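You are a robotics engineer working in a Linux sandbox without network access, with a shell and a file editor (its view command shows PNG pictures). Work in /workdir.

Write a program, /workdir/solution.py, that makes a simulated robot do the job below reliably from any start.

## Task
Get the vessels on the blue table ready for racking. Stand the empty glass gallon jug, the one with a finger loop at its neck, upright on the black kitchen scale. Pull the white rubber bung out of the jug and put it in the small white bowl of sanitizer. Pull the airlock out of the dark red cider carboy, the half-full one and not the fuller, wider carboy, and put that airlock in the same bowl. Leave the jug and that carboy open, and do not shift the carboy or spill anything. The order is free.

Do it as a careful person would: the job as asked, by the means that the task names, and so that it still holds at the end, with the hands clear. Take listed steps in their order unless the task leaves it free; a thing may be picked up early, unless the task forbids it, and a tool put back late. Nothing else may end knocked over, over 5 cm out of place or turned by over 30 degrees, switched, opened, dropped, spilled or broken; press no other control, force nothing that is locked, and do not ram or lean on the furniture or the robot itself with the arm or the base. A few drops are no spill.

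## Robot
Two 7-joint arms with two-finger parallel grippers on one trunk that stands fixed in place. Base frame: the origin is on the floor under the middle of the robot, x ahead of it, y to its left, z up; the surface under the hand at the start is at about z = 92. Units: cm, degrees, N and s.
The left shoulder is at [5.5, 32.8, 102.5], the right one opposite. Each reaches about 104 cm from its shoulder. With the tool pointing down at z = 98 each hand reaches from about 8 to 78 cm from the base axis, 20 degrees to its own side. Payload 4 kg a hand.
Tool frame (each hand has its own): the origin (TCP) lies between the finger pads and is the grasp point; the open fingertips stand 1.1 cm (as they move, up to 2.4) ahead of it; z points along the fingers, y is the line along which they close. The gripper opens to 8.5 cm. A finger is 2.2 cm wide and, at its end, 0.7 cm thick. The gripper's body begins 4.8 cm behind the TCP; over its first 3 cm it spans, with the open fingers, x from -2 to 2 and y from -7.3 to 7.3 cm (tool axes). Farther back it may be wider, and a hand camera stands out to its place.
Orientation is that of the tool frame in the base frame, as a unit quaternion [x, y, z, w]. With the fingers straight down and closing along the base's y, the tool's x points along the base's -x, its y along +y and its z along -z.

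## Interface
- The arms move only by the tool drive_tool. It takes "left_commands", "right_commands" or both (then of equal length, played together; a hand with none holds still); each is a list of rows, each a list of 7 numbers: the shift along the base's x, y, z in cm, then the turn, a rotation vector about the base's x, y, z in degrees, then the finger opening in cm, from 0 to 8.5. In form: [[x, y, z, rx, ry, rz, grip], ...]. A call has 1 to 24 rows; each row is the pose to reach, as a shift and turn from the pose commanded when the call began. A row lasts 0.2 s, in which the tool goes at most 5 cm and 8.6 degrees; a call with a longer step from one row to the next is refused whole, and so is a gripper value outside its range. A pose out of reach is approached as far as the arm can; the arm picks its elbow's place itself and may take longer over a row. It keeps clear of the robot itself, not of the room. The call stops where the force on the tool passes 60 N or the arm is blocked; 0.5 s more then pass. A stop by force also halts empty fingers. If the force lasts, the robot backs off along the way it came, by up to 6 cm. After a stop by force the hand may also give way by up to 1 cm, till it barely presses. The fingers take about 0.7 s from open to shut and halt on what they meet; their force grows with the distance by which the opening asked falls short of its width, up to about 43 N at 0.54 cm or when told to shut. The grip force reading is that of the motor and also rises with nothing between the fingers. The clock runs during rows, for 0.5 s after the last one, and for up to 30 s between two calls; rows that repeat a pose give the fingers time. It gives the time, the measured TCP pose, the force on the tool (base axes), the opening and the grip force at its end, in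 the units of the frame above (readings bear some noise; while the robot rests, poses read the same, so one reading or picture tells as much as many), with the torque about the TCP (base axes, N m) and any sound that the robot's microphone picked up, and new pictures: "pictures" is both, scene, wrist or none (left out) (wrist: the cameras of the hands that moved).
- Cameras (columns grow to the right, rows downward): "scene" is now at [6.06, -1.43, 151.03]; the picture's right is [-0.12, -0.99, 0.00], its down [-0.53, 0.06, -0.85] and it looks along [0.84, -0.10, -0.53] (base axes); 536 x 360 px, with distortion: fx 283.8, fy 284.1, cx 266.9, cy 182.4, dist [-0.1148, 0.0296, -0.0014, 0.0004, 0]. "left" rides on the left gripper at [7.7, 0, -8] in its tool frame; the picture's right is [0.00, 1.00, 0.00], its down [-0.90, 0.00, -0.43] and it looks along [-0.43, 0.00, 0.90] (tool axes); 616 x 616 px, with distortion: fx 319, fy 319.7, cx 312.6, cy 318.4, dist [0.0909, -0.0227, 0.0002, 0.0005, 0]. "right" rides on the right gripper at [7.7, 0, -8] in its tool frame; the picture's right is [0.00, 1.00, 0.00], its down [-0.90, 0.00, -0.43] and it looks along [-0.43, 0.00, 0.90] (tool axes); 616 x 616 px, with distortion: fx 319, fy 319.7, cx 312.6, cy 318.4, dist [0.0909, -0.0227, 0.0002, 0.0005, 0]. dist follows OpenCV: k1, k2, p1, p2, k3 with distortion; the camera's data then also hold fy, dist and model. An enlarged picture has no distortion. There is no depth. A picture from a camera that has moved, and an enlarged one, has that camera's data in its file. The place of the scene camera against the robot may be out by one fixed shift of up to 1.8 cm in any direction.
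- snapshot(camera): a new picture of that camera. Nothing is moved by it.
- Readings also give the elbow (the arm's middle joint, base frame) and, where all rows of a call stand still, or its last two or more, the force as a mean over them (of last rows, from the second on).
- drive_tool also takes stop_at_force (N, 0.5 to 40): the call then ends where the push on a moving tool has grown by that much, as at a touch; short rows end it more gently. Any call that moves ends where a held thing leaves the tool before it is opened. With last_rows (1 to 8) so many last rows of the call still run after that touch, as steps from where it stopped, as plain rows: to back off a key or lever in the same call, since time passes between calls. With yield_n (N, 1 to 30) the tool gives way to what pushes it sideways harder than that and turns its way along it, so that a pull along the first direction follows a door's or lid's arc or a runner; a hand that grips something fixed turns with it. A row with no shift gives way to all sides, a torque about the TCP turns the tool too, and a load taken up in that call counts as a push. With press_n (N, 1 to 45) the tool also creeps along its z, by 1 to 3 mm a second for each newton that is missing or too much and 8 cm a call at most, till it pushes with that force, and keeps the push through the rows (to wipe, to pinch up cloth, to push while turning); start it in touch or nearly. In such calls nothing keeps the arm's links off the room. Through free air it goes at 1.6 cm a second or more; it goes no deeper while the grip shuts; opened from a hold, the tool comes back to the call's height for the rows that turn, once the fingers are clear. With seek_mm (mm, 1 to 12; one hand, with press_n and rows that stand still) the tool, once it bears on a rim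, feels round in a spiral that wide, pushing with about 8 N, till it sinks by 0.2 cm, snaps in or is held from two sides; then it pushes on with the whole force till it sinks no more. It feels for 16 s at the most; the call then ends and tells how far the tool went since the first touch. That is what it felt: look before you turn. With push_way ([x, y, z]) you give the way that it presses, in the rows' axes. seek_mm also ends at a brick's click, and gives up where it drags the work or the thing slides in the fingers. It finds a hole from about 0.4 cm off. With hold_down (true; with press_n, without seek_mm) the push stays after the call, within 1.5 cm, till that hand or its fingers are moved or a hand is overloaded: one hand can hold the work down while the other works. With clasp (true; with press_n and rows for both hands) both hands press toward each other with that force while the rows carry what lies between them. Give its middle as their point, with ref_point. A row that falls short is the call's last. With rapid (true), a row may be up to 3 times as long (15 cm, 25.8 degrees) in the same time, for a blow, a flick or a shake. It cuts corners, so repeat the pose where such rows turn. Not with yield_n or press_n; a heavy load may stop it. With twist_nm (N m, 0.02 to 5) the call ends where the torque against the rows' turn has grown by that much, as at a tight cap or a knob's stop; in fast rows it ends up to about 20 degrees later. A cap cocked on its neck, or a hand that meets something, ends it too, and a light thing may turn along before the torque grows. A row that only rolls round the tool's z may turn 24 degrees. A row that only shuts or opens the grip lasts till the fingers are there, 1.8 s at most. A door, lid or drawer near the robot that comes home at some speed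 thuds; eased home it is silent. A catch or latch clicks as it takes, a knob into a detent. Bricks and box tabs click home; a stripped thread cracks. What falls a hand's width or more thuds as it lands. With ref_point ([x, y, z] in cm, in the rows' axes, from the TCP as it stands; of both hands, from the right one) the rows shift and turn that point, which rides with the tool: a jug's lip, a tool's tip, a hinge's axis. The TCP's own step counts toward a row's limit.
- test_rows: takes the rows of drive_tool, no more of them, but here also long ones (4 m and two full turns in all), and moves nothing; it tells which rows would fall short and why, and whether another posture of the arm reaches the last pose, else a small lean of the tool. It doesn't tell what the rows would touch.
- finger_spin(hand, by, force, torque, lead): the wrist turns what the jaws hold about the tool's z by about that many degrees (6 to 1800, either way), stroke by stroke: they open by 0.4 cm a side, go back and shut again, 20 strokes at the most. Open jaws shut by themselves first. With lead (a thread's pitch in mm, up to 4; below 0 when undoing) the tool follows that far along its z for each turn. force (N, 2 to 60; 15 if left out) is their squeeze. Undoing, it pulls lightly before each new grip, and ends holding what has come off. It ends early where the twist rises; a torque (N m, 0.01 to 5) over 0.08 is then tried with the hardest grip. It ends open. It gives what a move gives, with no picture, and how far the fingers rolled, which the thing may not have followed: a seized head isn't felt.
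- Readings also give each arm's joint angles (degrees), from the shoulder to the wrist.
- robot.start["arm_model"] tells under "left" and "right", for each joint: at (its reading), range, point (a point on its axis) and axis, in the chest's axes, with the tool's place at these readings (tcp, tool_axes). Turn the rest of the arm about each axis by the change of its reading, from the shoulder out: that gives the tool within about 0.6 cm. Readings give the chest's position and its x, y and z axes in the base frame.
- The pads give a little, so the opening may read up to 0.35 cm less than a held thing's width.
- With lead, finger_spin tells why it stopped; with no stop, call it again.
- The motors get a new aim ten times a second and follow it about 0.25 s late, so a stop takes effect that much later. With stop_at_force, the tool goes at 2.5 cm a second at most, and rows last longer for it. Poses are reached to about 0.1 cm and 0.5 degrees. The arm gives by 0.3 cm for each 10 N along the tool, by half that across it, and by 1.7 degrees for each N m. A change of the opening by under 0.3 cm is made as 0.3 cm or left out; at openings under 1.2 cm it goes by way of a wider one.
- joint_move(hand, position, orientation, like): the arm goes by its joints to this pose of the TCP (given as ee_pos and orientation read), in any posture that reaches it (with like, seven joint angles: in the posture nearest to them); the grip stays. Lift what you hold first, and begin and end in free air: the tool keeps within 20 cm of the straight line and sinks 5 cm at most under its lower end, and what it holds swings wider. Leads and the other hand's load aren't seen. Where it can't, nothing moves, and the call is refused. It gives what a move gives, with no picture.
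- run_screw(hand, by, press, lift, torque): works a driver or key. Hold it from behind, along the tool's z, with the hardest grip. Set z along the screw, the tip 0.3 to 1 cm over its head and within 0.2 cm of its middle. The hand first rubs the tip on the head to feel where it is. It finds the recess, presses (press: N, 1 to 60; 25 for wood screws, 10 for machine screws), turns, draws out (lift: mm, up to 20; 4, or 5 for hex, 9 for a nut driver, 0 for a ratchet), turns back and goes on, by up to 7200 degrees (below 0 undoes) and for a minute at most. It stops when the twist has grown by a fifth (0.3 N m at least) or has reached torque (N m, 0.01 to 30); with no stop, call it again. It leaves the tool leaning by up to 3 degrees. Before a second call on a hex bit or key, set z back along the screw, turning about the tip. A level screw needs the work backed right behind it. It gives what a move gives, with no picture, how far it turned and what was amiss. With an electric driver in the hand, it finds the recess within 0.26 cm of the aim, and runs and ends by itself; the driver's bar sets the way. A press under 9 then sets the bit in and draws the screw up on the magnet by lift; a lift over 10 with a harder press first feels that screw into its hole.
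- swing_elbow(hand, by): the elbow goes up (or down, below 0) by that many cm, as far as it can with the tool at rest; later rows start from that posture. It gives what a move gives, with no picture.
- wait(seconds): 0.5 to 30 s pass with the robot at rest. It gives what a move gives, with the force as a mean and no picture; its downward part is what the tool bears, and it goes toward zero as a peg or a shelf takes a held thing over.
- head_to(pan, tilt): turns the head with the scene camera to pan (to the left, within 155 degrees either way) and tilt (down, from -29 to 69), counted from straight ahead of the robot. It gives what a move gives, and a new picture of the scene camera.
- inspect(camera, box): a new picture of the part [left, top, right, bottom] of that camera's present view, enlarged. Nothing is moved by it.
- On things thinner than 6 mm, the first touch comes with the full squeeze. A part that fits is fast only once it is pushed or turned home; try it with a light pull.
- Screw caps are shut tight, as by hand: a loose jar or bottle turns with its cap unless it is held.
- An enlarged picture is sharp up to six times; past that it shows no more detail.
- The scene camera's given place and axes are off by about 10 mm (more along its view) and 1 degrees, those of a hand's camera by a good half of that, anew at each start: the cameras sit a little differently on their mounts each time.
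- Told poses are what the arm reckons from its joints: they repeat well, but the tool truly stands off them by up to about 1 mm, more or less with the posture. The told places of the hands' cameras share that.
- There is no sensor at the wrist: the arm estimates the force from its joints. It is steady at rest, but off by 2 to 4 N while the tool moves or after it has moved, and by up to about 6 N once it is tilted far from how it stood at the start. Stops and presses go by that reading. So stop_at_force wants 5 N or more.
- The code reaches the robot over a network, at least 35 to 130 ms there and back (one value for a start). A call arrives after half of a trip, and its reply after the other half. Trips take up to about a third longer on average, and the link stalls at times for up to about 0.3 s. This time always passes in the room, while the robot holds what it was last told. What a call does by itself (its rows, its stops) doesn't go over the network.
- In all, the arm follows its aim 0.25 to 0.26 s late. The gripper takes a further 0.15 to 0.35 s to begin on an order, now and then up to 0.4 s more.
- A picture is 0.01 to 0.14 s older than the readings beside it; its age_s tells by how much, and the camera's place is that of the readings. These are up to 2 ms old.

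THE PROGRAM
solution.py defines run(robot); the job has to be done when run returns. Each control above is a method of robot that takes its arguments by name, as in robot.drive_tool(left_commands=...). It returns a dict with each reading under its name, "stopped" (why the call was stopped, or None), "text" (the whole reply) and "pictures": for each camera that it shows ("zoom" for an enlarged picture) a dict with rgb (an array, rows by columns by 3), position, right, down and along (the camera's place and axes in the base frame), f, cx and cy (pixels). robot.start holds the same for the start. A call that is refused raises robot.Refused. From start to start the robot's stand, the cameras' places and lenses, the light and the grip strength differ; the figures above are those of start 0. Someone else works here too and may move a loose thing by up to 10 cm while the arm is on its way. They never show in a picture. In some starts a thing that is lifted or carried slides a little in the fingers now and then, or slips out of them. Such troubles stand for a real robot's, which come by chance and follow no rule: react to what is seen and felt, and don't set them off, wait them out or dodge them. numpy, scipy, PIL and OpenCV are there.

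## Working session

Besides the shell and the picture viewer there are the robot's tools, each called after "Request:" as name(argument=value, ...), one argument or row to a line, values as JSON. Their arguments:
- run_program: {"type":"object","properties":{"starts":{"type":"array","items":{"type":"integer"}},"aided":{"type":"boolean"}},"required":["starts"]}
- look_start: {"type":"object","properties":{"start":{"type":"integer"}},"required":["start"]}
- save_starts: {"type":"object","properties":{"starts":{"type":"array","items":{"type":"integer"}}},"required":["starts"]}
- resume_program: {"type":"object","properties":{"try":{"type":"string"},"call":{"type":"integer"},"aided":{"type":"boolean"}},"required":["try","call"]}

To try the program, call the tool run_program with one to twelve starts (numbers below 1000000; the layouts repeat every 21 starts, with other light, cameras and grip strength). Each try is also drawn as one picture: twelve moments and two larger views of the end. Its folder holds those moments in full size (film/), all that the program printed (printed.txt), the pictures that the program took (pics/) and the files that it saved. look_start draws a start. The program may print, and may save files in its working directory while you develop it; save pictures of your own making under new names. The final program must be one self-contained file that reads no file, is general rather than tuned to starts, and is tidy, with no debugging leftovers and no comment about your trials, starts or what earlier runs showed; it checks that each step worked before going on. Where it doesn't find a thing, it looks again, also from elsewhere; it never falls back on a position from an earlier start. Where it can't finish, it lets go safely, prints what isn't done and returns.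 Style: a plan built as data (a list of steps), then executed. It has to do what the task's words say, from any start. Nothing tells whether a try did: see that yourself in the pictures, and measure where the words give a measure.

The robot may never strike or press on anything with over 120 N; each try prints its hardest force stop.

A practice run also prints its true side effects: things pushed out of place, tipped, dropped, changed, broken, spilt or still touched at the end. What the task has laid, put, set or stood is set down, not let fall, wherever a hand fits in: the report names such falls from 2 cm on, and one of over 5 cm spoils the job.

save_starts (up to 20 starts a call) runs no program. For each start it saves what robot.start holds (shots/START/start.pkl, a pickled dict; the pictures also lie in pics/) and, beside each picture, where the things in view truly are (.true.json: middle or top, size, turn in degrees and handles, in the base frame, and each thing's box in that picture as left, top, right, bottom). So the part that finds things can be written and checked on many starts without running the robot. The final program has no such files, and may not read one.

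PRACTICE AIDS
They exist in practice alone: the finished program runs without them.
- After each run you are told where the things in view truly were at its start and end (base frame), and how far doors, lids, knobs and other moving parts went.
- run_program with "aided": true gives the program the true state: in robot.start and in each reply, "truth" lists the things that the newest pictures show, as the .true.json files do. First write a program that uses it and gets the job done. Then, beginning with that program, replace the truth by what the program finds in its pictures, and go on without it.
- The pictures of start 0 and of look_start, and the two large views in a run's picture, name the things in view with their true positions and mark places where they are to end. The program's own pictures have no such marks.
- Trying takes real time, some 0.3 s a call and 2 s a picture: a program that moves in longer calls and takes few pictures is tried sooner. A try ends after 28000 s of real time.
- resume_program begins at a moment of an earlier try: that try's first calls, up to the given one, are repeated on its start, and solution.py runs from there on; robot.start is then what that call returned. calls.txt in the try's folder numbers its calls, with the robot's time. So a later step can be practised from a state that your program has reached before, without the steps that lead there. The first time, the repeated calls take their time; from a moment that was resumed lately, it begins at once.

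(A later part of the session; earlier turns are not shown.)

Request:
run_program(
  starts=[8],
  aided=true,
)

```text
start 8: the program crashed; ended at 0 s after 0 calls; force stops 0; side effects: none; picture: runs/003_start8/film.png
truly, at the start (base frame, cm): gallon jug with bung middle [53.0, -27.0, 107.2], turned 90.0 degrees; kitchen scale pan top [47.2, 27.0, 93.8], turned 90.0 degrees; red cider carboy middle [76.7, -0.9, 113.4], turned 94.0 degrees; airlock middle [76.7, -0.9, 139.6], turned 94.0 degrees; weighing bowl middle [49.0, 0.0, 95.4], turned 90.0 degrees; rubber bung middle [53.0, -27.0, 122.9], turned 90.0 degrees; kitchen scale middle [49.0, 27.0, 92.9], turned 90.0 degrees; kitchen scale tare button middle [57.6, 32.5, 93.9], slid to -0.0 (shut 0.0, open 0.2); hose end middle [66.7, 17.7, 92.6], turned 155.0 degrees; clear hose middle [56.6, 64.1, 92.6]
truly, at the end (base frame, cm): gallon jug with bung middle [53.0, -27.0, 107.2], turned 90.0 degrees; kitchen scale pan top [47.2, 27.0, 93.8], turned 90.0 degrees; red cider carboy middle [76.7, -0.9, 113.4], turned 94.0 degrees; airlock middle [76.7, -0.9, 139.6], turned 94.0 degrees; weighing bowl middle [49.0, 0.0, 95.4], turned 90.0 degrees; rubber bung middle [53.0, -27.0, 122.9], turned 90.0 degrees; kitchen scale middle [49.0, 27.0, 92.9], turned 90.0 degrees; kitchen scale tare button middle [57.6, 32.5, 93.9], slid to -0.0 (shut 0.0, open 0.2); hose end middle [66.7, 17.7, 92.6], turned 155.0 degrees; clear hose middle [56.6, 64.1, 92.6]
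truly, parts that move: kitchen scale tare button slides from 0 (shut) to 2 (open) mm: -0 at the start, -0 to -0 on the way, -0 at the end
[{'name': 'gallon jug with bung', 'centre': [53.0, -27.0, 107.2], 'size': [16.0, 15.6, 30.5], 'yaw': 90.0, 'tilt': 0, 'foot_top_z': [92.0, 122.5]}, {'name': 'kitchen scale pan', 'top': [47.2, 27.0, 93.8], 'size': [14.6, 14.0], 'yaw': 90.0}, {'name': 'red cider carboy', 'centre': [76.7, -0.9, 113.4], 'size': [23.7, 23.7, 42.8], 'yaw': 94.0, 'tilt': 0, 'foot_top_z': [92.0, 134.8]}, {'name': 'airlock', 'centre': [76.7, -0.9, 139.6], 'size': [4.0, 3.9, 12.2], 'yaw': 94.0, 'tilt': 0, 'foot_top_z': [133.5, 145.7]}, {'name': 'weighing bowl', 'centre': [49.0, 0.0, 95.4], 'size': [15.0, 14.8, 6.8], 'yaw': 90.0, 'tilt': 0, 'foot_top_z': [92.0, 98.8]}, {'name': 'rubber bung', 'centre': [53.0, -27.0, 122.9], 'size': [4.0, 3.9, 3.4], 'yaw': 90.0, 'tilt': 0, 'foot_top_z': [121.2, 124.5]}, {'name': 'kitchen scale', 'centre': [49.0, 27.0, 92.9], 'size': [17.0, 22.0, 1.8], 'yaw': 90.0, 'tilt': 0, 'foot_top_z': [92.0, 93.8]}, {'name': 'kitchen scale tare button', 'centre': [57.6, 32.5, 93.9], 'handles': [[57.6, 32.5, 94.1]], 'moves': 'slides', 'axis': [0.0, 0.0, -1.0], 'now': -0.0, 'shut_open': [0.0, 0.2]}, {'name': 'hose end', 'centre': [66.7, 17.7, 92.6], 'size': [1.2, 1.2, 8.3], 'yaw': 155.0, 'tilt': 90, 'foot_top_z': [91.8, 93.4]}, {'name': 'clear hose', 'centre': [56.6, 64.1, 92.6], 'corners': [[41.0, 60.3, 92.6], [68.4, 21.3, 92.6], [82.5, 85.4, 92.9], [46.2, 86.7, 92.6]], 'top_z': 92.9}]
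Traceback (most recent call last):
  File "solution.py", line 6, in run
    l,t,r,b=T[n]['box']; cx,cy=(l+r)/2,(t+b)/2; h=max(32,(b-t)*0.6,(r-l)*0.6)
            ~~~~^^^^^^^
KeyError: 'box'
```

```bash
cd /workdir; cat > solution.py <<'E'
import numpy as np, json, cv2
def proj(p,P):
    R=np.array([p['right'],p['down'],p['along']]); q=R@(np.array(P)-p['position'])
    K=np.array([[p['f'],0,p['cx']],[0,p.get('fy',p['f']),p['cy']],[0,0,1]])
    return cv2.projectPoints(q[None],np.zeros(3),np.zeros(3),K,np.array(p.get('dist',np.zeros(5))))[0].ravel(), q[2]
def run(robot):
    T={t['name']:t for t in robot.start['truth']}
    p=robot.start['pictures']['scene']
    for n in ['airlock','rubber bung','weighing bowl','gallon jug with bung','kitchen scale']:
        (cx,cy),d=proj(p,T[n]['centre']); h=max(32,max(T[n]['size'])*0.7*p['f']/d)
        o=robot.inspect(camera='scene',box=[float(max(0,cx-h)),float(max(0,cy-h)),float(min(536,cx+h)),float(min(360,cy+h))])
        print(o['text']); print({k:(v if k!='rgb' else v.shape) for k,v in o['pictures']['zoom'].items()})
    for pan,tilt in [(-50,25),(50,25),(0,55)]:
        o=robot.head_to(pan=pan,tilt=tilt)
        print(o['text']); print(o['truth']); print(o.keys())
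E
```

```text
(no output)
```

Request:
run_program(
  starts=[8],
  aided=true,
)

```text
start 8: the program ran to its end; ended at 6 s after 8 calls; force stops 0; side effects: none; picture: runs/004_start8/film.png
truly, at the start (base frame, cm): gallon jug with bung middle [53.0, -27.0, 107.2], turned 90.0 degrees; kitchen scale pan top [47.2, 27.0, 93.8], turned 90.0 degrees; red cider carboy middle [76.7, -0.9, 113.4], turned 94.0 degrees; airlock middle [76.7, -0.9, 139.6], turned 94.0 degrees; weighing bowl middle [49.0, 0.0, 95.4], turned 90.0 degrees; rubber bung middle [53.0, -27.0, 122.9], turned 90.0 degrees; kitchen scale middle [49.0, 27.0, 92.9], turned 90.0 degrees; kitchen scale tare button middle [57.6, 32.5, 93.9], slid to -0.0 (shut 0.0, open 0.2); hose end middle [66.7, 17.7, 92.6], turned 155.0 degrees; clear hose middle [56.6, 64.1, 92.6]
truly, at the end (base frame, cm): gallon jug with bung middle [53.0, -27.0, 107.2], turned 90.0 degrees; kitchen scale pan top [47.2, 27.0, 93.8], turned 90.0 degrees; red cider carboy middle [76.7, -0.9, 113.4], turned 94.0 degrees; weighing bowl middle [49.0, 0.0, 95.4], turned 90.0 degrees; rubber bung middle [53.0, -27.0, 122.9], turned 90.0 degrees; kitchen scale middle [49.0, 27.0, 92.9], turned 90.0 degrees; kitchen scale tare button middle [57.6, 32.5, 93.9], slid to -0.0 (shut 0.0, open 0.2); hose end middle [66.7, 17.7, 92.6], turned 155.0 degrees; clear hose middle [56.6, 64.1, 92.6]
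truly, parts that move: kitchen scale tare button slides from 0 (shut) to 2 (open) mm: -0 at the start, -0 to -0 on the way, -0 at the end
', 'right_joint angles', 'right_elbow', 'chest position', 'chest axes', 'head pan, tilt', 'truth', 'pictures'])
time_s: 6.0
left_ee_pos: [37.29, 33.53, 112.91]
left_orientation: [0.0, 1.0, -0.001, -0.001]
left_force: [0.0, 0.0, 0.0]
left_moment: [0.02, -0.02, 0.02]
left_width: 8.51
left_gripper_force: 0.0
left_joint angles: [-106.5, -14.6, -83.3, 89.9, -14.6, 91.9, -157.0]
left_elbow: [8.1, 21.91, 143.01]
right_ee_pos: [37.39, -33.52, 112.99]
right_orientation: [-0.001, 1.0, -0.002, 0.001]
right_force: [-0.2, -0.2, -0.1]
right_moment: [0.03, -0.03, -0.01]
right_width: 8.51
right_gripper_force: 0.1
right_joint angles: [-109.7, -22.1, -76.3, 89.8, -21.4, 95.2, -147.5]
right_elbow: [10.59, -17.2, 141.21]
chest position: [-0.01, -0.02, 102.47]
chest axes: [[1.0, 0.0, 0.0], [0.0, 1.0, 0.0], [0.0, 0.0, 1.0]]
head pan, tilt: [0.0, 55.0]
[{'name': 'gallon jug with bung', 'centre': [53.0, -27.0, 107.2], 'size': [16.0, 15.6, 30.5], 'yaw': 90.0, 'tilt': 0, 'foot_top_z': [92.0, 122.5]}, {'name': 'kitchen scale pan', 'top': [47.2, 27.0, 93.8], 'size': [14.6, 14.0], 'yaw': 90.0}, {'name': 'red cider carboy', 'centre': [76.7, -0.9, 113.4], 'size': [23.7, 23.7, 42.8], 'yaw': 94.0, 'tilt': 0, 'foot_top_z': [92.0, 134.8]}, {'name': 'weighing bowl', 'centre': [49.0, 0.0, 95.4], 'size': [15.0, 14.8, 6.8], 'yaw': 90.0, 'tilt': 0, 'foot_top_z': [92.0, 98.8]}, {'name': 'rubber bung', 'centre': [53.0, -27.0, 122.9], 'size': [4.0, 3.9, 3.4], 'yaw': 90.0, 'tilt': 0, 'foot_top_z': [121.2, 124.5]}, {'name': 'kitchen scale', 'centre': [49.0, 27.0, 92.9], 'size': [17.0, 22.0, 1.8], 'yaw': 90.0, 'tilt': 0, 'foot_top_z': [92.0, 93.8]}, {'name': 'kitchen scale tare button',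 'centre': [57.6, 32.5, 93.9], 'handles': [[57.6, 32.5, 94.1]], 'moves': 'slides', 'axis': [0.0, 0.0, -1.0], 'now': -0.0, 'shut_open': [0.0, 0.2]}, {'name': 'hose end', 'centre': [66.7, 17.7, 92.6], 'size': [1.2, 1.2, 8.3], 'yaw': 155.0, 'tilt': 90, 'foot_top_z': [91.8, 93.4]}, {'name': 'clear hose', 'centre': [56.6, 64.1, 92.6], 'corners': [[41.0, 60.3, 92.6], [68.4, 21.3, 92.6], [82.5, 85.4, 92.9], [46.2, 86.7, 92.6]], 'top_z': 92.9}]
dict_keys(['stopped', 'text', 'time_s', 'left_ee_pos', 'left_orientation', 'left_force', 'left_moment', 'left_width', 'left_gripper_force', 'left_joint angles', 'left_elbow', 'right_ee_pos', 'right_orientation', 'right_force', 'right_moment', 'right_width', 'right_gripper_force', 'right_joint angles', 'right_elbow', 'chest position', 'chest axes', 'head pan, tilt', 'truth', 'pictures'])
```

```bash
cd /workdir; ls -R runs/004_start8; head -12 runs/004_start8/printed.txt; grep -o "'name': '[^']*', 'centre': [^]]*], 'size': [^]]*]" runs/004_start8/printed.txt | sort -u; cat runs/004_start8/calls.txt
cat > mont.py <<'E'
import sys
from PIL import Image, ImageDraw
def mont(files,out,cols=3,size=600):
    ims=[Image.open(f).convert('RGB') if isinstance(f,str) else f for f in files]
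    ims=[i.resize((int(i.width*size/max(i.size)),int(i.height*size/max(i.size))),Image.LANCZOS) for i in ims]
    h=max(i.height for i in ims); w=max(i.width for i in ims)
    rows=(len(ims)+cols-1)//cols
    W=Image.new('RGB',(w*cols,h*rows))
    for k,(i,f) in enumerate(zip(ims,files)):
        if isinstance(f,str): ImageDraw.Draw(i).text((3,3),'/'.join(f.split('/')[1:]).replace('pics/',''),fill=(255,255,0))
        W.paste(i,(w*(k%cols),h*(k//cols)))
    W.save(out)
if __name__=='__main__':
    mont(sys.argv[3:],'pics/m.png',int(sys.argv[1]),int(sys.argv[2]))
E
python3 mont.py 3 640 runs/004_start8/pics/*.png
```

```text
runs/004_start8:
calls.txt
film
film.png
pics
printed.txt
solution.py

runs/004_start8/film:
00_0s.png
01_0s.png
02_2s.png
03_2s.png
04_2s.png
05_4s.png
06_4s.png
07_6s.png
08_6s.png
09_6s.png
10_6s.png
11_6s.png

runs/004_start8/pics:
000_left.json
000_left.png
000_right.json
000_right.png
000_scene.json
000_scene.png
001_zoom.json
001_zoom.png
002_zoom.json
002_zoom.png
003_zoom.json
003_zoom.png
004_zoom.json
004_zoom.png
005_zoom.json
005_zoom.png
006_scene.json
006_scene.png
007_scene.json
007_scene.png
008_scene.json
008_scene.png
4.28 times; it has an f, cx and cy of its own
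{'position': array([6.3200e+00, 1.0000e-02, 1.5151e+02]), 'right': array([ 0.0011, -1.    ,  0.    ]), 'down': array([-4.980e-01, -6.000e-04, -8.672e-01]), 'along': array([ 0.8672,  0.001 , -0.498 ]), 'f': 1336.7, 'cx': 248.0, 'cy': 675.3, 'age_s': 0.034, 'rgb': (357, 536, 3)}
5.37 times; it has an f, cx and cy of its own
{'position': array([6.3200e+00, 1.0000e-02, 1.5151e+02]), 'right': array([ 0.0011, -1.    ,  0.    ]), 'down': array([-4.980e-01, -6.000e-04, -8.672e-01]), 'along': array([ 0.8672,  0.001 , -0.498 ]), 'f': 1676.3, 'cx': -565.1, 'cy': 128.8, 'age_s': 0.034, 'rgb': (357, 536, 3)}
3.37 times; it has an f, cx and cy of its own
{'position': array([6.3200e+00, 1.0000e-02, 1.5151e+02]), 'right': array([ 0.0011, -1.    ,  0.    ]), 'down': array([-4.980e-01, -6.000e-04, -8.672e-01]), 'along': array([ 0.8672,  0.001 , -0.498 ]), 'f': 1053.0, 'cx': 267.0, 'cy': -267.1, 'age_s': 0.027, 'rgb': (357, 536, 3)}
1.55 times; it has an f, cx and cy of its own
{'position': array([6.3200e+00, 1.0000e-02, 1.5151e+02]), 'right': array([ 0.0011, -1.    ,  0.    ]), 'down': array([-4.980e-01, -6.000e-04, -8.672e-01]), 'along': array([ 0.8672,  0.001 , -0.498 ]), 'f': 484.4, 'cx': 67.1, 'cy': 53.6, 'age_s': 0.027, 'rgb': (357, 536, 3)}
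2.73 times; it has an f, cx and cy of its own
{'position': array([6.3200e+00, 1.0000e-02, 1.5151e+02]), 'right': array([ 0.0011, -1.    ,  0.    ]), 'down': array([-4.980e-01, -6.000e-04, -8.672e-01]), 'along': array([ 0.8672,  0.001 , -0.498 ]), 'f': 851.4, 'cx': 623.5, 'cy': -168.1, 'age_s': 0.041, 'rgb': (357, 536, 3)}
time_s: 2.1
left_ee_pos: [37.29, 33.53, 112.91]
'name': 'gallon jug with bung', 'centre': [53.0, -27.0, 107.2], 'size': [16.0, 15.6, 30.5]
'name': 'hose end', 'centre': [66.7, 17.7, 92.6], 'size': [1.2, 1.2, 8.3]
'name': 'kitchen scale', 'centre': [49.0, 27.0, 92.9], 'size': [17.0, 22.0, 1.8]
'name': 'red cider carboy', 'centre': [76.7, -0.9, 113.4], 'size': [23.7, 23.7, 42.8]
'name': 'rubber bung', 'centre': [53.0, -27.0, 122.9], 'size': [4.0, 3.9, 3.4]
'name': 'weighing bowl', 'centre': [49.0, 0.0, 95.4], 'size': [15.0, 14.8, 6.8]
1 0.1 s inspect
2 0.2 s inspect
3 0.2 s inspect
4 0.3 s inspect
5 0.4 s inspect
6 2.1 s head_to
7 4.3 s head_to
8 6.0 s head_to
```

View /workdir/pics/m.png

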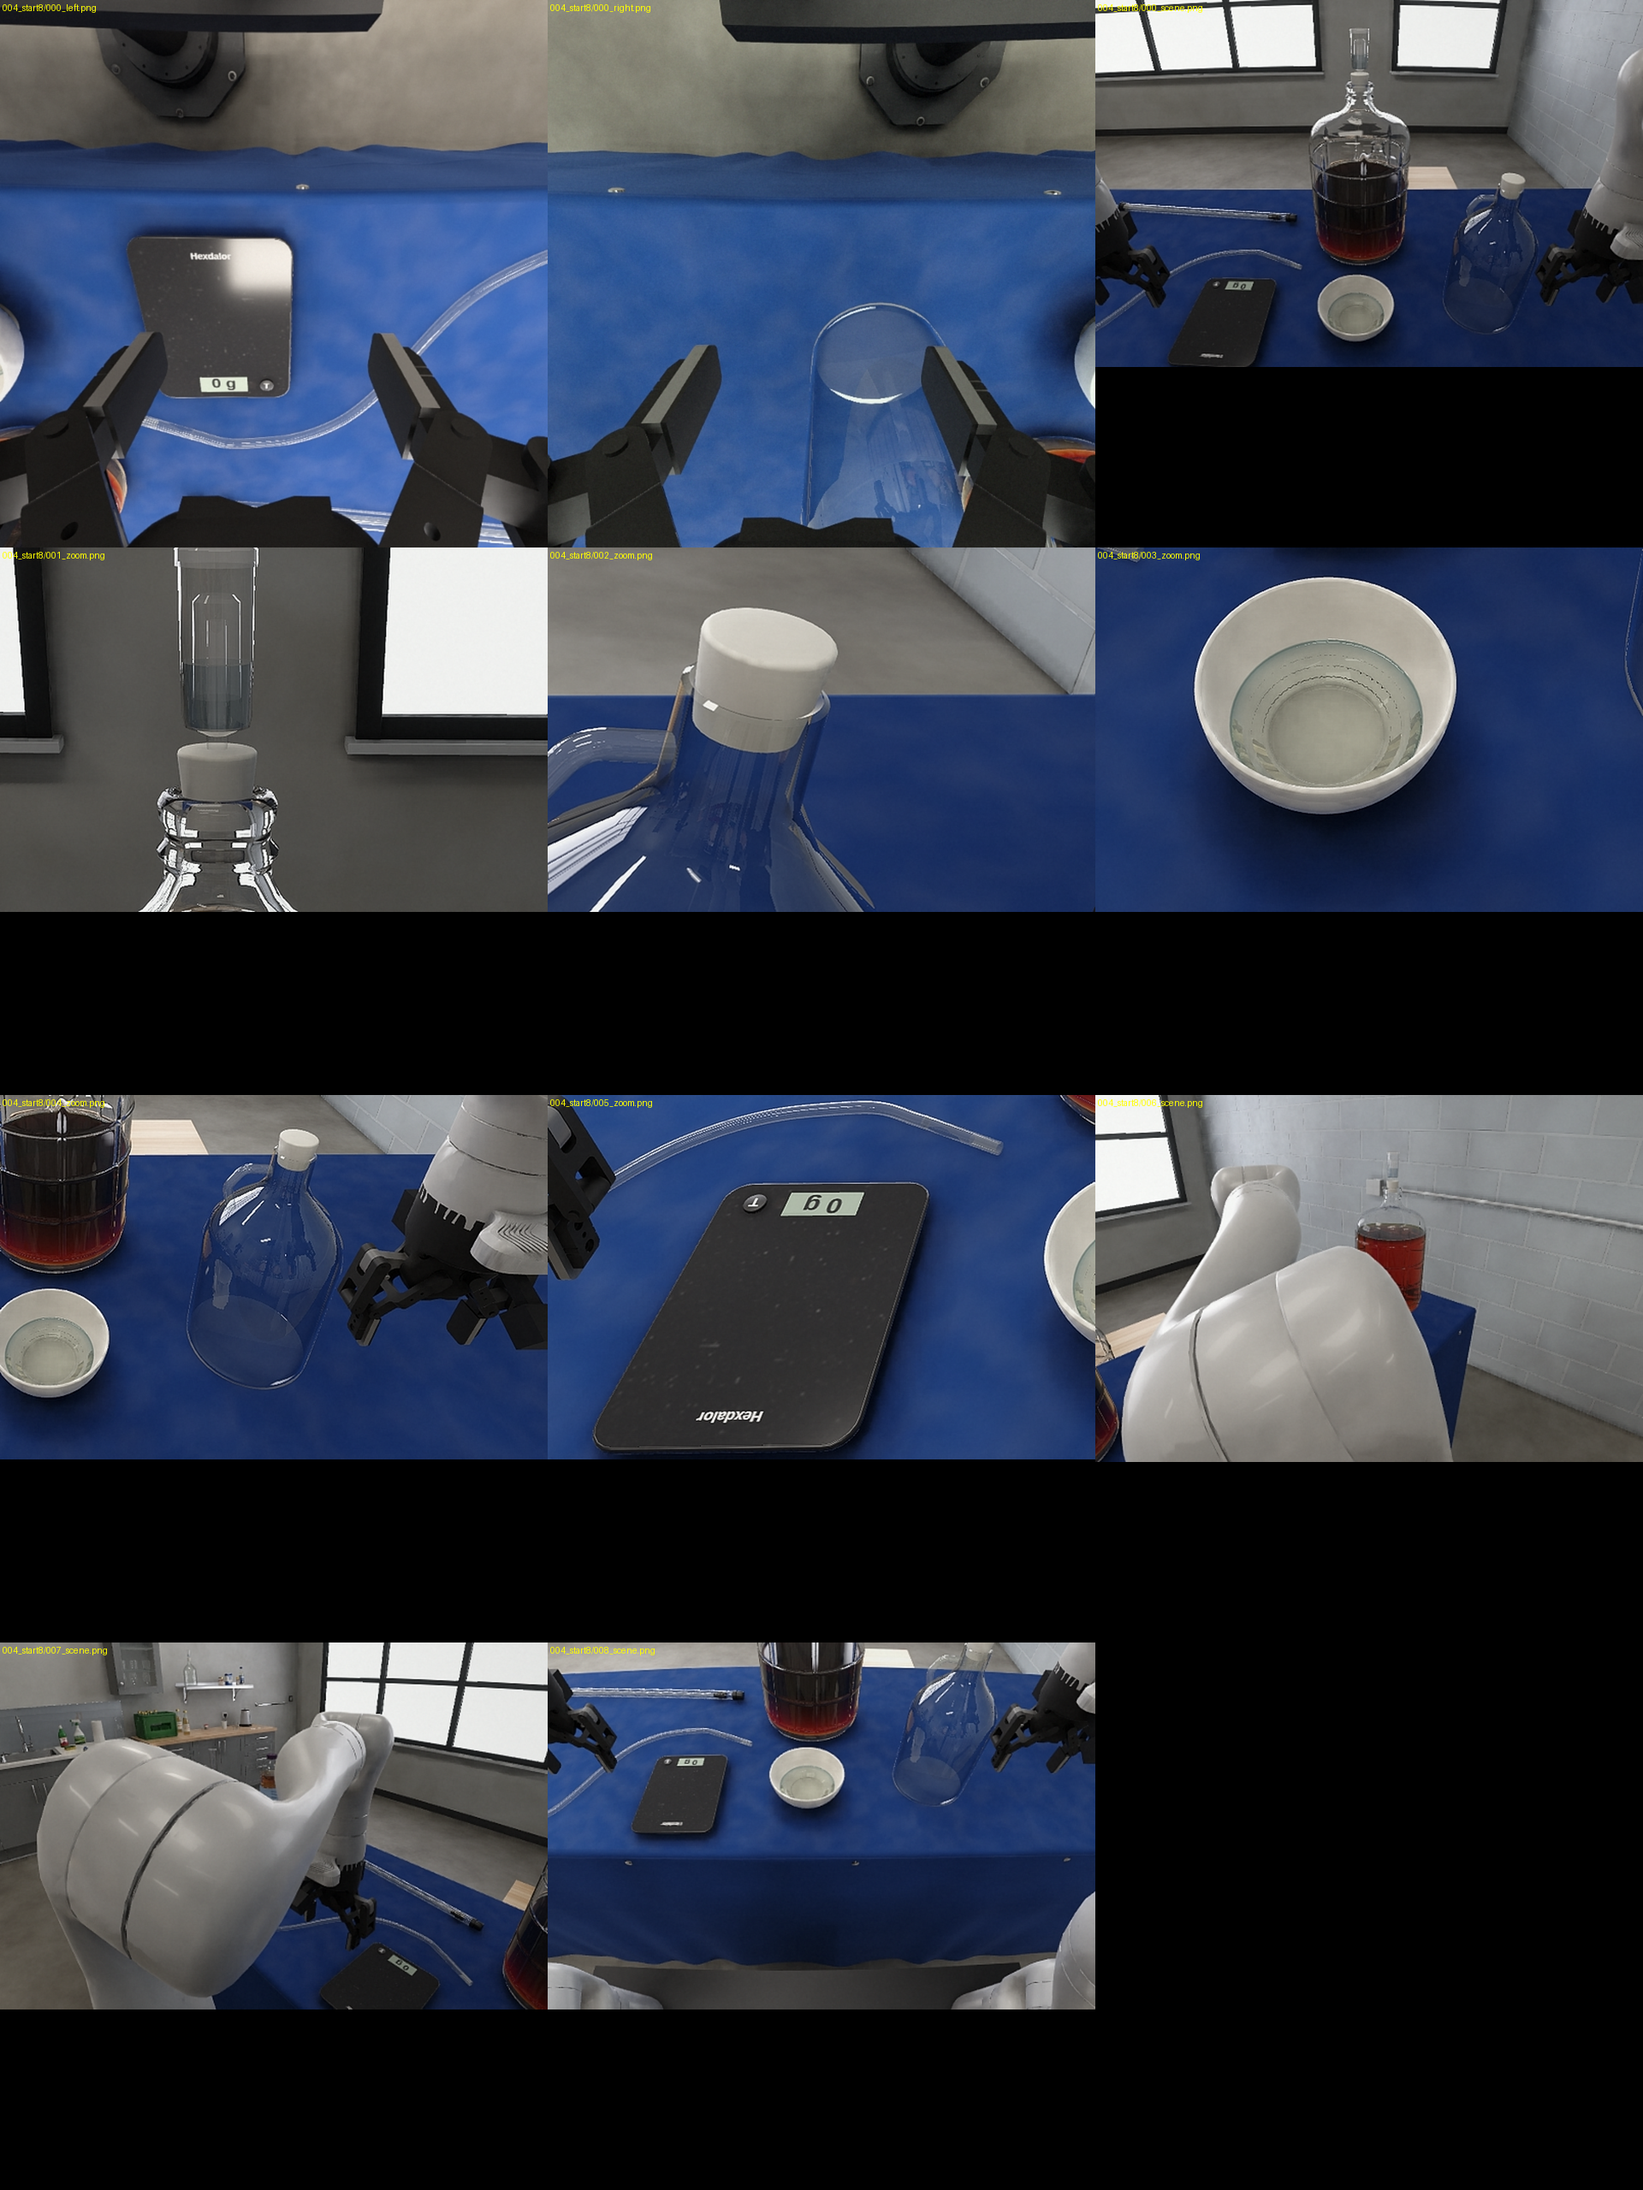

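View /workdir/runs/004_start8/film.png

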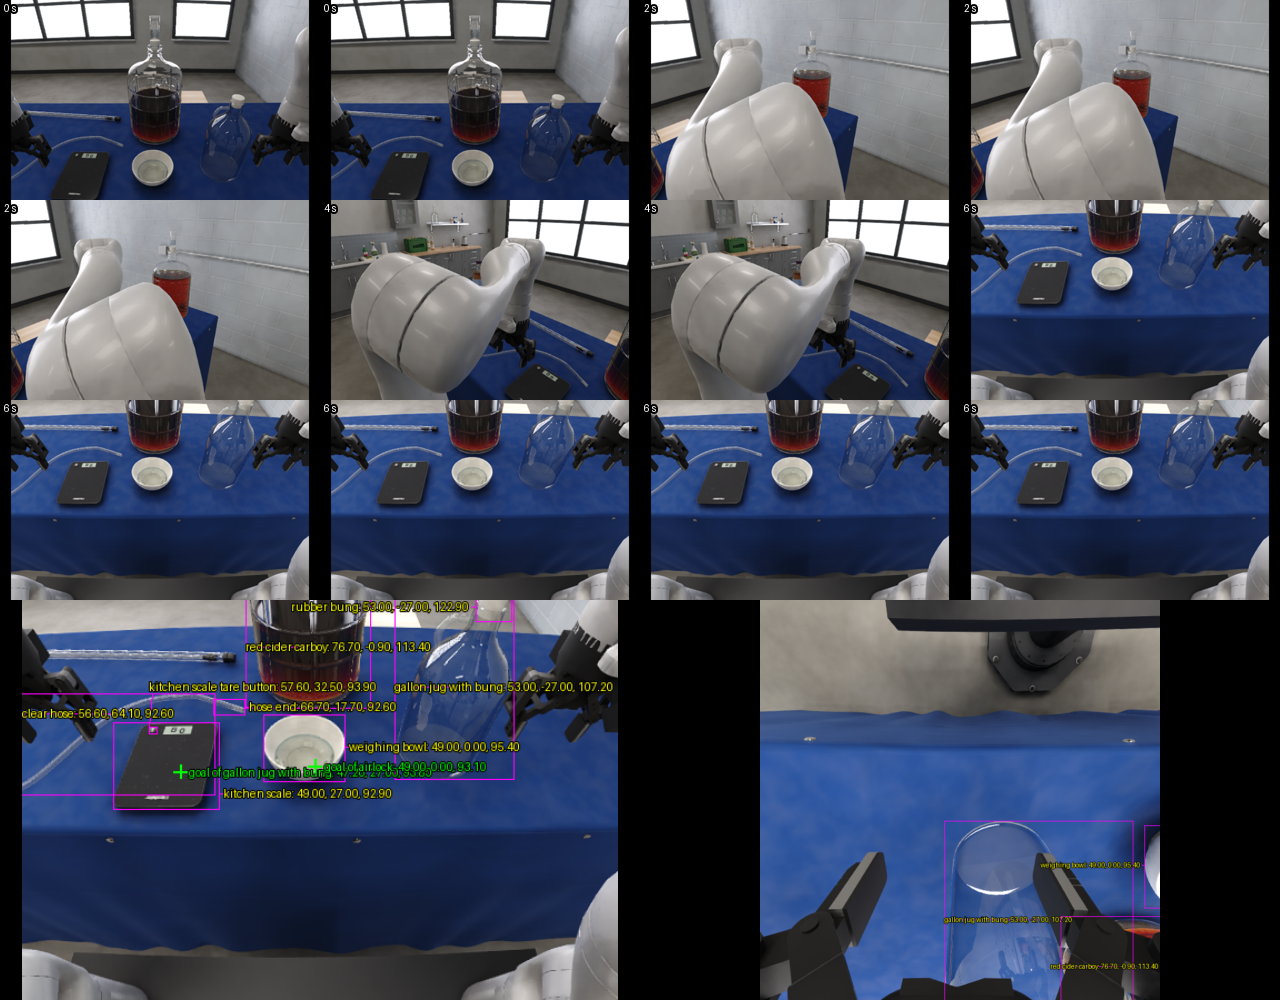

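```bash
cd /workdir; mkdir -p dev; cat > dev/base.py <<'E'
import numpy as np, json, cv2, time
from scipy.spatial.transform import Rotation as Rot
LOG=open('log.txt','w')
def log(*a):
    print(*a,file=LOG); LOG.flush()
def frame(yaw,pitch):
    y,p=np.radians([yaw,pitch])
    z=np.array([np.cos(p)*np.cos(y),np.cos(p)*np.sin(y),-np.sin(p)])
    x=np.array([np.sin(p)*np.cos(y),np.sin(p)*np.sin(y),np.cos(p)])
    return Rot.from_matrix(np.c_[x,np.cross(z,x),z])
UP=np.array([0,0,1.])
SH={'gallon jug with bung':'jug','kitchen scale pan':'pan','red cider carboy':'carboy','airlock':'airlock','weighing bowl':'bowl','rubber bung':'bung','kitchen scale':'scale'}
class B:
    def __init__(s,robot):
        s.r=robot; s.o=robot.start; s.T={}; s.grip={h:(8.5 if s.o[h+'_gripper_force']<10 else 0) for h in('left','right')}; s.n=0; s.take(robot.start,'start')
    def take(s,o,tag,hands=('left','right')):
        s.o=o
        log(f"#{s.n} t={o['time_s']} {tag} stopped={o['stopped']}", [l for l in o['text'].split('\n') if not l.startswith(('left_','right_','chest','head pan','time_s'))]); s.n+=1
        for h in hands: log('    ',h[0],o[h+'_ee_pos'],'F',o[h+'_force'],'M',o[h+'_moment'],'w',o[h+'_width'],o[h+'_gripper_force'],'q',np.round(o[h+'_joint angles']).astype(int).tolist(),'el',np.round(o[h+'_elbow']).astype(int).tolist())
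        for t in o.get('truth',[]):
            n=SH.get(t['name'])
            if n:
                if s.T.get(n)!=t: log('      T',n,t.get('centre',t.get('top')),t.get('yaw'),t.get('tilt'),t.get('foot_top_z'))
                s.T[n]=t
        return o
    def c(s,n): return np.array(s.T[n].get('centre',s.T[n].get('top')),float)
    def pos(s,h): return np.array(s.o[h+'_ee_pos'])
    def rot(s,h): return Rot.from_quat(s.o[h+'_orientation'])
    def F(s,h): return np.array(s.o[h+'_force'])
    def drive(s,tag,**kw):
        return s.take(s.r.drive_tool(**kw),tag,[h for h in('left','right') if h+'_commands' in kw or s.o[h+'_gripper_force']>10])
    def go(s,h,p=None,R=None,grip=None,v=4.0,w=8.0,hold=0,tag='go',turn=None,**kw):
        d=np.zeros(3) if p is None else np.array(p,float)-s.pos(h)
        rv=np.zeros(3) if R is None else (R*s.rot(h).inv()).as_rotvec(degrees=True)
        if turn is not None: rv=np.array(turn,float)
        if grip is not None: s.grip[h]=grip
        n=int(max(1,np.ceil(np.linalg.norm(d)/v),np.ceil(np.linalg.norm(rv)/w)))
        f=list(np.arange(1,n+1)/n)+[1]*hold; f0=0
        while f:
            part,f=f[:24],f[24:]
            k=dict(kw)
            if f: k.pop('pictures',None)
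            o=s.drive(tag,**{h+'_commands':[[*map(float,d*(a-f0)),*map(float,rv*(a-f0)),s.grip[h]] for a in part]},**k); f0=part[-1]
            if o['stopped']: break
        return o
    def snap(s,c):
        o=s.r.snapshot(camera=c); s.take({**s.o,**o},'snap',()); return o
    def zoom(s,c,box):
        o=s.r.inspect(camera=c,box=box); s.take({**s.o,**o},'zoom',()); return o
E
cat > dev/a1.py <<'E'
def run(robot):
    b=B(robot)
    b.go('right',b.pos('right')+[-4,0,3])
    b.go('right',[34,-40,135])
    b.go('right',turn=[0,0,180],w=20)
    b.go('left',[36,38,125])
    b.go('left',turn=[0,0,-180],w=20,pictures='scene')
    R=frame(70,10); z=R.apply([0,0,1])
    neck=b.c('jug'); neck[2]=120.0
    b.go('right',neck-14*z+6*UP,R,pictures='both')
    neck=b.c('jug'); neck[2]=120.0
    b.go('right',neck-8*z,R,pictures='both')
    neck=b.c('jug'); neck[2]=120.0
    b.go('right',neck,R,v=2,pictures='both')
    b.go('right',grip=0,hold=2,pictures='both',tag='grip')
    b.go('right',neck+2*UP,v=1,hold=3,pictures='scene')
    b.go('right',neck+10*UP,v=2,hold=3,pictures='scene')
    p=b.c('pan'); p[2]=130
    b.go('right',p,R,v=3,pictures='both')
    p=b.c('pan'); p[2]=123
    b.go('right',p,R,v=2,hold=2,pictures='scene')
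    b.go('right',p-3*UP,v=0.3,stop_at_force=14,pictures='both',tag='down')
    L=frame(-40,65); lz=L.apply([0,0,1])
    top=b.c('bung'); top[2]=b.T['bung']['foot_top_z'][1]
    g=top-0.2*UP-0.9*lz
    b.go('left',b.pos('left')+8*UP,grip=6.5)
    b.go('left',g-7*lz,L,pictures='both')
    b.go('left',g,L,v=1.5,pictures='both')
    b.go('left',grip=0,hold=2,pictures='both',tag='grip')
    for i in range(6): b.go('left',b.pos('left')+0.5*UP,v=0.25,hold=2,tag='pull')
    b.go('left',b.pos('left')+3*UP,v=1,pictures='both')
E
cat dev/base.py dev/a1.py > solution.py
```

```text
(no output)
```

Request:
run_program(
  starts=[0],
  aided=true,
)

```text
start 0: the program ran to its end; ended at 52 s after 25 calls; force stops 0; side effects: jug bung is still touched; jug bung/cap is still touched; picture: runs/005_start0/film.png
truly, at the start (base frame, cm): gallon jug with bung middle [48.0, -32.0, 107.2], turned 90.0 degrees; kitchen scale pan top [42.2, 22.0, 93.8], turned 90.0 degrees; red cider carboy middle [71.7, -5.9, 113.4], turned 94.0 degrees; airlock middle [71.7, -5.9, 139.6], turned 94.0 degrees; weighing bowl middle [44.0, -5.0, 95.4], turned 90.0 degrees; rubber bung middle [48.0, -32.0, 122.9], turned 90.0 degrees; kitchen scale middle [44.0, 22.0, 92.9], turned 90.0 degrees; kitchen scale tare button middle [52.6, 27.5, 93.9], slid to -0.0 (shut 0.0, open 0.2); clear hose middle [51.6, 59.1, 92.6]; hose end middle [61.7, 12.7, 92.6], turned 155.0 degrees
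truly, at the end (base frame, cm): gallon jug with bung middle [42.1, 22.1, 109.1], turned 93.0 degrees; kitchen scale pan top [42.2, 22.0, 93.8], turned 90.0 degrees; red cider carboy middle [71.7, -5.9, 113.4], turned 94.0 degrees; airlock middle [71.7, -5.9, 139.6], turned 94.0 degrees; weighing bowl middle [44.0, -5.0, 95.4], turned 90.0 degrees; rubber bung middle [42.1, 22.0, 130.7], turned 91.0 degrees; kitchen scale middle [44.0, 22.0, 92.9], turned 90.0 degrees; kitchen scale tare button middle [52.6, 27.5, 93.9], slid to -0.0 (shut 0.0, open 0.2); hose end middle [61.7, 12.7, 92.6], turned 155.0 degrees
truly, parts that move: kitchen scale tare button slides from 0 (shut) to 2 (open) mm: -0 at the start, -0 to -0 on the way, -0 at the end
```

```bash
cd /workdir; d=$(ls -d runs/* | tail -1); ls $d $d/pics | tr '\n' ' '; cat $d/log.txt
```

```text
runs/005_start0: calls.txt film film.png log.txt pics printed.txt solution.py  runs/005_start0/pics: 000_left.json 000_left.png 000_right.json 000_right.png 000_scene.json 000_scene.png 006_scene.json 006_scene.png 007_right.json 007_right.png 007_scene.json 007_scene.png 008_right.json 008_right.png 008_scene.json 008_scene.png 009_right.json 009_right.png 009_scene.json 009_scene.png 010_right.json 010_right.png 010_scene.json 010_scene.png 011_scene.json 011_scene.png 012_scene.json 012_scene.png 013_right.json 013_right.png 013_scene.json 013_scene.png 014_scene.json 014_scene.png 015_right.json 015_right.png 015_scene.json 015_scene.png 017_left.json 017_left.png 017_scene.json 017_scene.png 018_left.json 018_left.png 018_scene.json 018_scene.png 019_left.json 019_left.png 019_scene.json 019_scene.png 027_left.json 027_left.png 027_scene.json 027_scene.png #0 t=0.0 start stopped=None []
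     l [37.34, 33.61, 112.9] F [0.0, 0.0, 0.0] M [0.0, 0.0, 0.0] w 8.51 0.1 q [-107, -15, -83, 90, -14, 92, -157] el [8, 22, 143]
     r [37.32, -33.49, 112.97] F [0.0, 0.0, 0.0] M [0.0, 0.0, 0.0] w 8.51 0.0 q [-110, -22, -76, 90, -22, 95, -148] el [11, -17, 141]
      T jug [48.0, -32.0, 107.2] 90.0 0 [92.0, 122.5]
      T pan [42.2, 22.0, 93.8] 90.0 None None
      T carboy [71.7, -5.9, 113.4] 94.0 0 [92.0, 134.8]
      T airlock [71.7, -5.9, 139.6] 94.0 0 [133.5, 145.7]
      T bowl [44.0, -5.0, 95.4] 90.0 0 [92.0, 98.8]
      T bung [48.0, -32.0, 122.9] 90.0 0 [121.2, 124.5]
      T scale [44.0, 22.0, 92.9] 90.0 0 [92.0, 93.8]
#1 t=1.0 go stopped=None ["right joints allow a turn about the tool's z of: [60.0, -350.0]"]
     r [33.38, -33.45, 115.96] F [-0.7, 3.8, -1.9] M [-0.48, -0.01, 0.01] w 8.51 0.0 q [-97, -22, -62, 90, -20, 100, -146] el [7, -17, 141]
#2 t=2.8 go stopped=None ['right hand out of reach, approached as far as the arm can: row 4 (row 4: joint 6 at its end (1 is at the shoulder); short by 0.8 cm and 0.0 degrees)', "right joints allow a turn about the tool's z of: [10.0, -340.0]"]
     r [33.74, -37.6, 127.9] F [1.1, 2.1, -2.7] M [-0.43, 0.17, 0.01] w 8.51 0.0 q [-124, -5, -101, 61, -6, 118, -160] el [7, -29, 144]
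#3 t=6.6 go stopped=None ["right joints allow a turn about the tool's z of: [190.0, -160.0]"]
     r [33.7, -37.61, 127.85] F [-1.6, 1.7, -0.4] M [-0.2, -0.34, -0.01] w 8.51 0.1 q [-144, -2, -128, 62, -1, 117, 15] el [6, -31, 145]
#4 t=8.0 go stopped=None ["left joints allow a turn about the tool's z of: [340.0, -30.0]"]
     l [35.95, 38.0, 124.99] F [0.2, 0.3, -1.1] M [0.05, -0.04, -0.05] w 8.51 0.1 q [-124, -12, -90, 66, -13, 114, -151] el [10, 24, 144]
#5 t=11.8 go stopped=None ["left joints allow a turn about the tool's z of: [160.0, -210.0]"]
     l [36.03, 37.98, 125.01] F [-1.3, 1.2, 0.3] M [-0.05, -0.25, 0.02] w 8.51 0.1 q [-141, -5, -121, 66, -5, 112, 19] el [8, 29, 144]
#6 t=15.2 go stopped=None ["right joints allow a turn about the tool's z of: [280.0, -160.0]"]
     r [43.29, -44.9, 128.5] F [-1.1, 4.5, -1.4] M [-0.22, -0.01, -0.45] w 8.51 0.0 q [-93, 46, -80, 75, -34, 91, 87] el [3, -63, 132]
#7 t=16.4 go stopped=None ["right joints allow a turn about the tool's z of: [290.0, -160.0]"]
     r [45.33, -39.38, 121.27] F [-0.8, 1.7, -1.6] M [-0.04, -0.02, -0.38] w 8.51 0.1 q [-92, 48, -79, 91, -34, 77, 97] el [4, -64, 131]
#8 t=17.9 go stopped=None ["right joints allow a turn about the tool's z of: [290.0, -170.0]"]
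     r [48.0, -32.05, 120.03] F [-3.5, 4.2, -1.3] M [-0.25, -0.12, -0.72] w 8.51 0.1 q [-86, 46, -80, 99, -38, 65, 100] el [7, -63, 132]
#9 t=19.9 grip stopped=None ["right joints allow a turn about the tool's z of: [290.0, -170.0]"]
     r [47.95, -32.06, 120.07] F [-2.9, 4.4, -1.7] M [-0.14, -0.38, -0.8] w 4.36 41.5 q [-86, 46, -80, 99, -38, 65, 100] el [7, -63, 132]
#10 t=21.6 go stopped=None ["right joints allow a turn about the tool's z of: [290.0, -170.0]"]
     r [48.0, -32.02, 121.93] F [0.4, 4.5, -15.7] M [-0.01, 0.02, -0.45] w 4.36 40.9 q [-87, 45, -81, 97, -38, 67, 98] el [7, -62, 133]
      T jug [48.0, -32.0, 109.1] 90.0 0 [93.8, 124.4]
      T bung [48.1, -32.0, 124.7] 90.0 0 [123.0, 126.4]
#11 t=23.8 go stopped=None ["right joints allow a turn about the tool's z of: [280.0, -170.0]"]
     r [48.05, -32.0, 130.06] F [-0.4, 3.3, -15.7] M [0.0, 0.01, -0.33] w 4.36 41.5 q [-87, 39, -85, 86, -41, 74, 88] el [6, -59, 136]
      T jug [48.1, -31.9, 117.2] 90.0 0 [101.9, 132.5]
      T bung [48.1, -31.9, 132.8] 90.0 0 [131.1, 134.5]
#12 t=29.0 go stopped=None ["right joints allow a turn about the tool's z of: [360.0, -60.0]"]
     r [42.16, 22.03, 129.93] F [-1.5, 4.5, -14.9] M [0.04, 0.02, -0.42] w 4.32 40.6 q [-3, 19, -65, 95, -100, 6, 119] el [19, -35, 142]
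      T jug [42.1, 22.2, 117.2] 91.0 1 [101.8, 132.5]
      T bung [42.1, 22.0, 132.8] 91.0 1 [131.1, 134.5]
#13 t=31.6 go stopped=None ["right joints allow a turn about the tool's z of: [360.0, -40.0]"]
     r [42.26, 21.96, 123.09] F [0.7, 3.5, -15.1] M [-0.13, -0.13, -0.44] w 4.32 40.7 q [16, 16, -38, 105, -133, 21, 148] el [17, -30, 143]
      T jug [42.2, 22.0, 110.3] 91.0 0 [95.0, 125.5]
      T bung [42.2, 22.0, 125.9] 91.0 0 [124.2, 127.6]
#14 t=34.0 down stopped=stopped in row 9 (right hand): the force on the tool changed by as much as was asked; the commanded pose now lies on the row's line, as far along as the tool got ["right joints allow a turn about the tool's z of: [360.0, -30.0]", "stopped in row 9 (right hand): the force on the tool changed by as much as was asked; the commanded pose now lies on the row's line, as far along as the tool got"]
     r [42.17, 22.11, 121.83] F [-1.0, 4.7, -8.4] M [0.02, -0.17, -0.73] w 4.32 40.6 q [19, 17, -34, 106, -136, 23, 152] el [18, -30, 143]
      T jug [42.1, 22.1, 109.0] 91.0 0 [93.8, 124.3]
      T bung [42.1, 22.1, 124.7] 91.0 0 [123.0, 126.3]
#15 t=36.7 go stopped=None ['left hand out of reach, approached as far as the arm can: row 1 (row 1: joint 1, 6 at its end (1 is at the shoulder); short by 1.0 cm and 0.0 degrees)', "left joints allow a turn about the tool's z of: [160.0, -190.0]"]
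     l [36.05, 38.04, 127.99] F [-0.1, 0.3, -1.0] M [0.1, -0.13, -0.03] w 6.53 0.1 q [-170, -4, -152, 58, -3, 118, 17] el [9, 31, 144]
     r [42.19, 22.03, 121.84] F [-2.3, 4.9, -10.0] M [-0.31, -0.03, -0.77] w 4.32 40.4 q [18, 17, -35, 106, -136, 23, 151] el [18, -30, 143]
      T jug [42.1, 22.1, 109.1] 91.0 0 [93.8, 124.3]
      T bung [42.1, 22.1, 124.7] 91.0 0 [123.0, 126.4]
#16 t=38.6 go stopped=None ["left joints allow a turn about the tool's z of: [140.0, -210.0]"]
     l [39.51, 24.18, 133.29] F [-0.8, 1.3, -1.7] M [-0.16, -0.27, -0.08] w 6.53 0.0 q [-139, 4, -141, 61, -12, 102, 33] el [3, 34, 144]
     r [42.2, 22.01, 121.84] F [-1.7, 3.6, -12.3] M [0.1, -0.08, -0.74] w 4.32 40.5 q [18, 17, -35, 106, -136, 23, 151] el [18, -30, 143]
      T jug [42.1, 22.0, 109.1] 91.0 0 [93.8, 124.3]
      T bung [42.1, 22.0, 124.7] 91.0 0 [123.0, 126.3]
#17 t=40.3 go stopped=None ["left joints allow a turn about the tool's z of: [140.0, -210.0]"]
     l [41.82, 22.42, 126.87] F [-1.1, 0.3, 0.9] M [0.22, -0.27, -0.13] w 6.53 0.0 q [-140, 5, -145, 75, -11, 88, 33] el [2, 34, 144]
     r [42.2, 22.02, 121.84] F [-1.3, 4.7, -13.5] M [0.19, -0.11, -0.75] w 4.32 40.0 q [18, 17, -35, 106, -136, 23, 151] el [18, -30, 143]
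      T bung [42.1, 22.0, 124.7] 91.0 0 [123.0, 126.4]
#18 t=42.6 grip stopped=None ["left joints allow a turn about the tool's z of: [140.0, -210.0]"]
     l [41.82, 22.41, 126.93] F [-1.1, 2.7, 1.2] M [0.26, -0.27, -0.14] w 3.89 42.4 q [-139, 5, -145, 75, -11, 88, 33] el [2, 34, 144]
     r [42.2, 21.98, 121.85] F [-1.4, 3.4, -13.1] M [0.17, -0.06, -0.7] w 4.32 40.5 q [18, 17, -35, 107, -136, 24, 151] el [18, -30, 143]
#19 t=44.1 pull stopped=None ["left joints allow a turn about the tool's z of: [140.0, -210.0]"]
     l [41.87, 22.4, 127.13] F [-2.5, 1.7, -8.4] M [0.24, -0.35, -0.13] w 3.89 42.5 q [-139, 5, -145, 74, -11, 89, 33] el [2, 34, 144]
     r [42.22, 21.98, 122.06] F [0.8, 4.0, -4.6] M [-0.13, 0.21, -0.66] w 4.32 40.8 q [18, 17, -35, 106, -135, 23, 151] el [17, -30, 143]
      T jug [42.1, 22.1, 109.3] 91.0 0 [94.0, 124.6]
      T bung [42.2, 22.0, 124.9] 91.0 0 [123.2, 126.6]
#20 t=45.5 pull stopped=None ["left joints allow a turn about the tool's z of: [140.0, -210.0]"]
     l [41.85, 22.36, 127.41] F [-2.1, 2.6, -15.1] M [0.29, -0.18, -0.19] w 3.89 42.7 q [-139, 5, -144, 73, -11, 90, 33] el [3, 34, 144]
     r [42.21, 21.96, 122.33] F [0.9, 1.4, -0.7] M [0.12, 0.11, -0.59] w 4.32 40.5 q [18, 17, -35, 106, -135, 23, 150] el [17, -30, 143]
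      T jug [42.1, 22.1, 109.5] 91.0 0 [94.2, 124.9]
      T bung [42.1, 22.0, 125.2] 91.0 0 [123.5, 126.9]
#21 t=46.9 pull stopped=None ["left joints allow a turn about the tool's z of: [140.0, -210.0]"]
     l [41.85, 22.38, 127.69] F [-3.0, 2.9, -18.9] M [0.32, -0.4, -0.21] w 3.89 42.3 q [-139, 4, -144, 72, -11, 90, 33] el [3, 34, 145]
     r [42.2, 22.0, 122.6] F [1.1, 0.7, 5.0] M [-0.04, 0.51, -0.62] w 4.32 40.5 q [18, 16, -35, 106, -135, 23, 150] el [17, -30, 143]
      T jug [42.1, 22.1, 109.8] 91.0 1 [94.5, 125.2]
      T bung [42.1, 22.0, 125.4] 91.0 1 [123.7, 127.1]
#22 t=48.3 pull stopped=None ["left joints allow a turn about the tool's z of: [140.0, -210.0]"]
     l [41.89, 22.37, 128.01] F [-3.5, 3.1, -23.0] M [0.36, -0.43, -0.26] w 3.89 41.9 q [-138, 4, -144, 72, -11, 91, 33] el [3, 34, 144]
     r [42.2, 21.99, 122.89] F [1.7, -0.1, 8.4] M [-0.03, 0.44, -0.58] w 4.32 40.3 q [17, 16, -36, 106, -134, 23, 149] el [17, -30, 143]
      T jug [42.1, 22.2, 110.1] 91.0 1 [94.8, 125.5]
      T bung [42.2, 22.0, 125.7] 91.0 1 [124.0, 127.4]
#23 t=49.7 pull stopped=None ["left joints allow a turn about the tool's z of: [140.0, -210.0]"]
     l [41.84, 22.36, 128.36] F [-3.0, 2.7, -27.8] M [0.44, -0.5, -0.25] w 3.89 42.1 q [-138, 4, -144, 70, -11, 92, 32] el [3, 33, 144]
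     r [42.21, 21.99, 123.23] F [2.6, 1.9, 12.5] M [-0.06, 0.54, -0.54] w 4.32 40.3 q [17, 16, -36, 106, -134, 23, 149] el [17, -30, 143]
      T jug [42.1, 22.2, 110.4] 91.0 1 [95.1, 125.8]
      T bung [42.1, 22.0, 126.1] 91.0 1 [124.4, 127.8]
#24 t=51.2 pull stopped=None ["left joints allow a turn about the tool's z of: [140.0, -210.0]"]
     l [41.82, 22.4, 128.62] F [-2.7, 4.0, -31.2] M [0.34, -0.48, -0.25] w 3.89 42.3 q [-138, 4, -143, 70, -11, 93, 32] el [3, 33, 144]
     r [42.16, 22.03, 123.48] F [0.9, 0.4, 14.9] M [-0.04, 0.43, -0.76] w 4.32 40.1 q [17, 16, -36, 105, -134, 23, 149] el [17, -30, 143]
      T jug [42.0, 22.2, 110.7] 92.0 1 [95.3, 126.1]
      T bung [42.1, 22.0, 126.4] 92.0 1 [124.6, 128.1]
#25 t=52.4 go stopped=None ["left joints allow a turn about the tool's z of: [140.0, -200.0]", 'heard: pop']
     l [41.81, 22.38, 132.93] F [-1.2, 1.1, -2.1] M [-0.07, -0.44, -0.16] w 3.89 42.0 q [-139, 0, -139, 59, -16, 101, 34] el [5, 32, 145]
     r [42.21, 22.01, 121.85] F [-0.9, 4.0, -7.9] M [0.0, -0.26, -0.35] w 4.32 40.4 q [18, 17, -34, 107, -136, 24, 151] el [18, -30, 143]
      T jug [42.2, 22.1, 109.1] 93.0 0 [93.8, 124.3]
      T bung [42.1, 22.0, 130.7] 91.0 0 [129.0, 132.4]
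```

```bash
cd /workdir; d=runs/005_start0/pics; python3 mont.py 3 480 $d/007_right.png $d/008_right.png $d/010_right.png $d/013_right.png $d/017_left.png $d/019_left.png; cp pics/m.png pics/m1.png; python3 mont.py 3 480 $d/006_scene.png $d/008_scene.png $d/010_scene.png $d/013_scene.png $d/015_scene.png $d/027_scene.png
```

```text
(no output)
```

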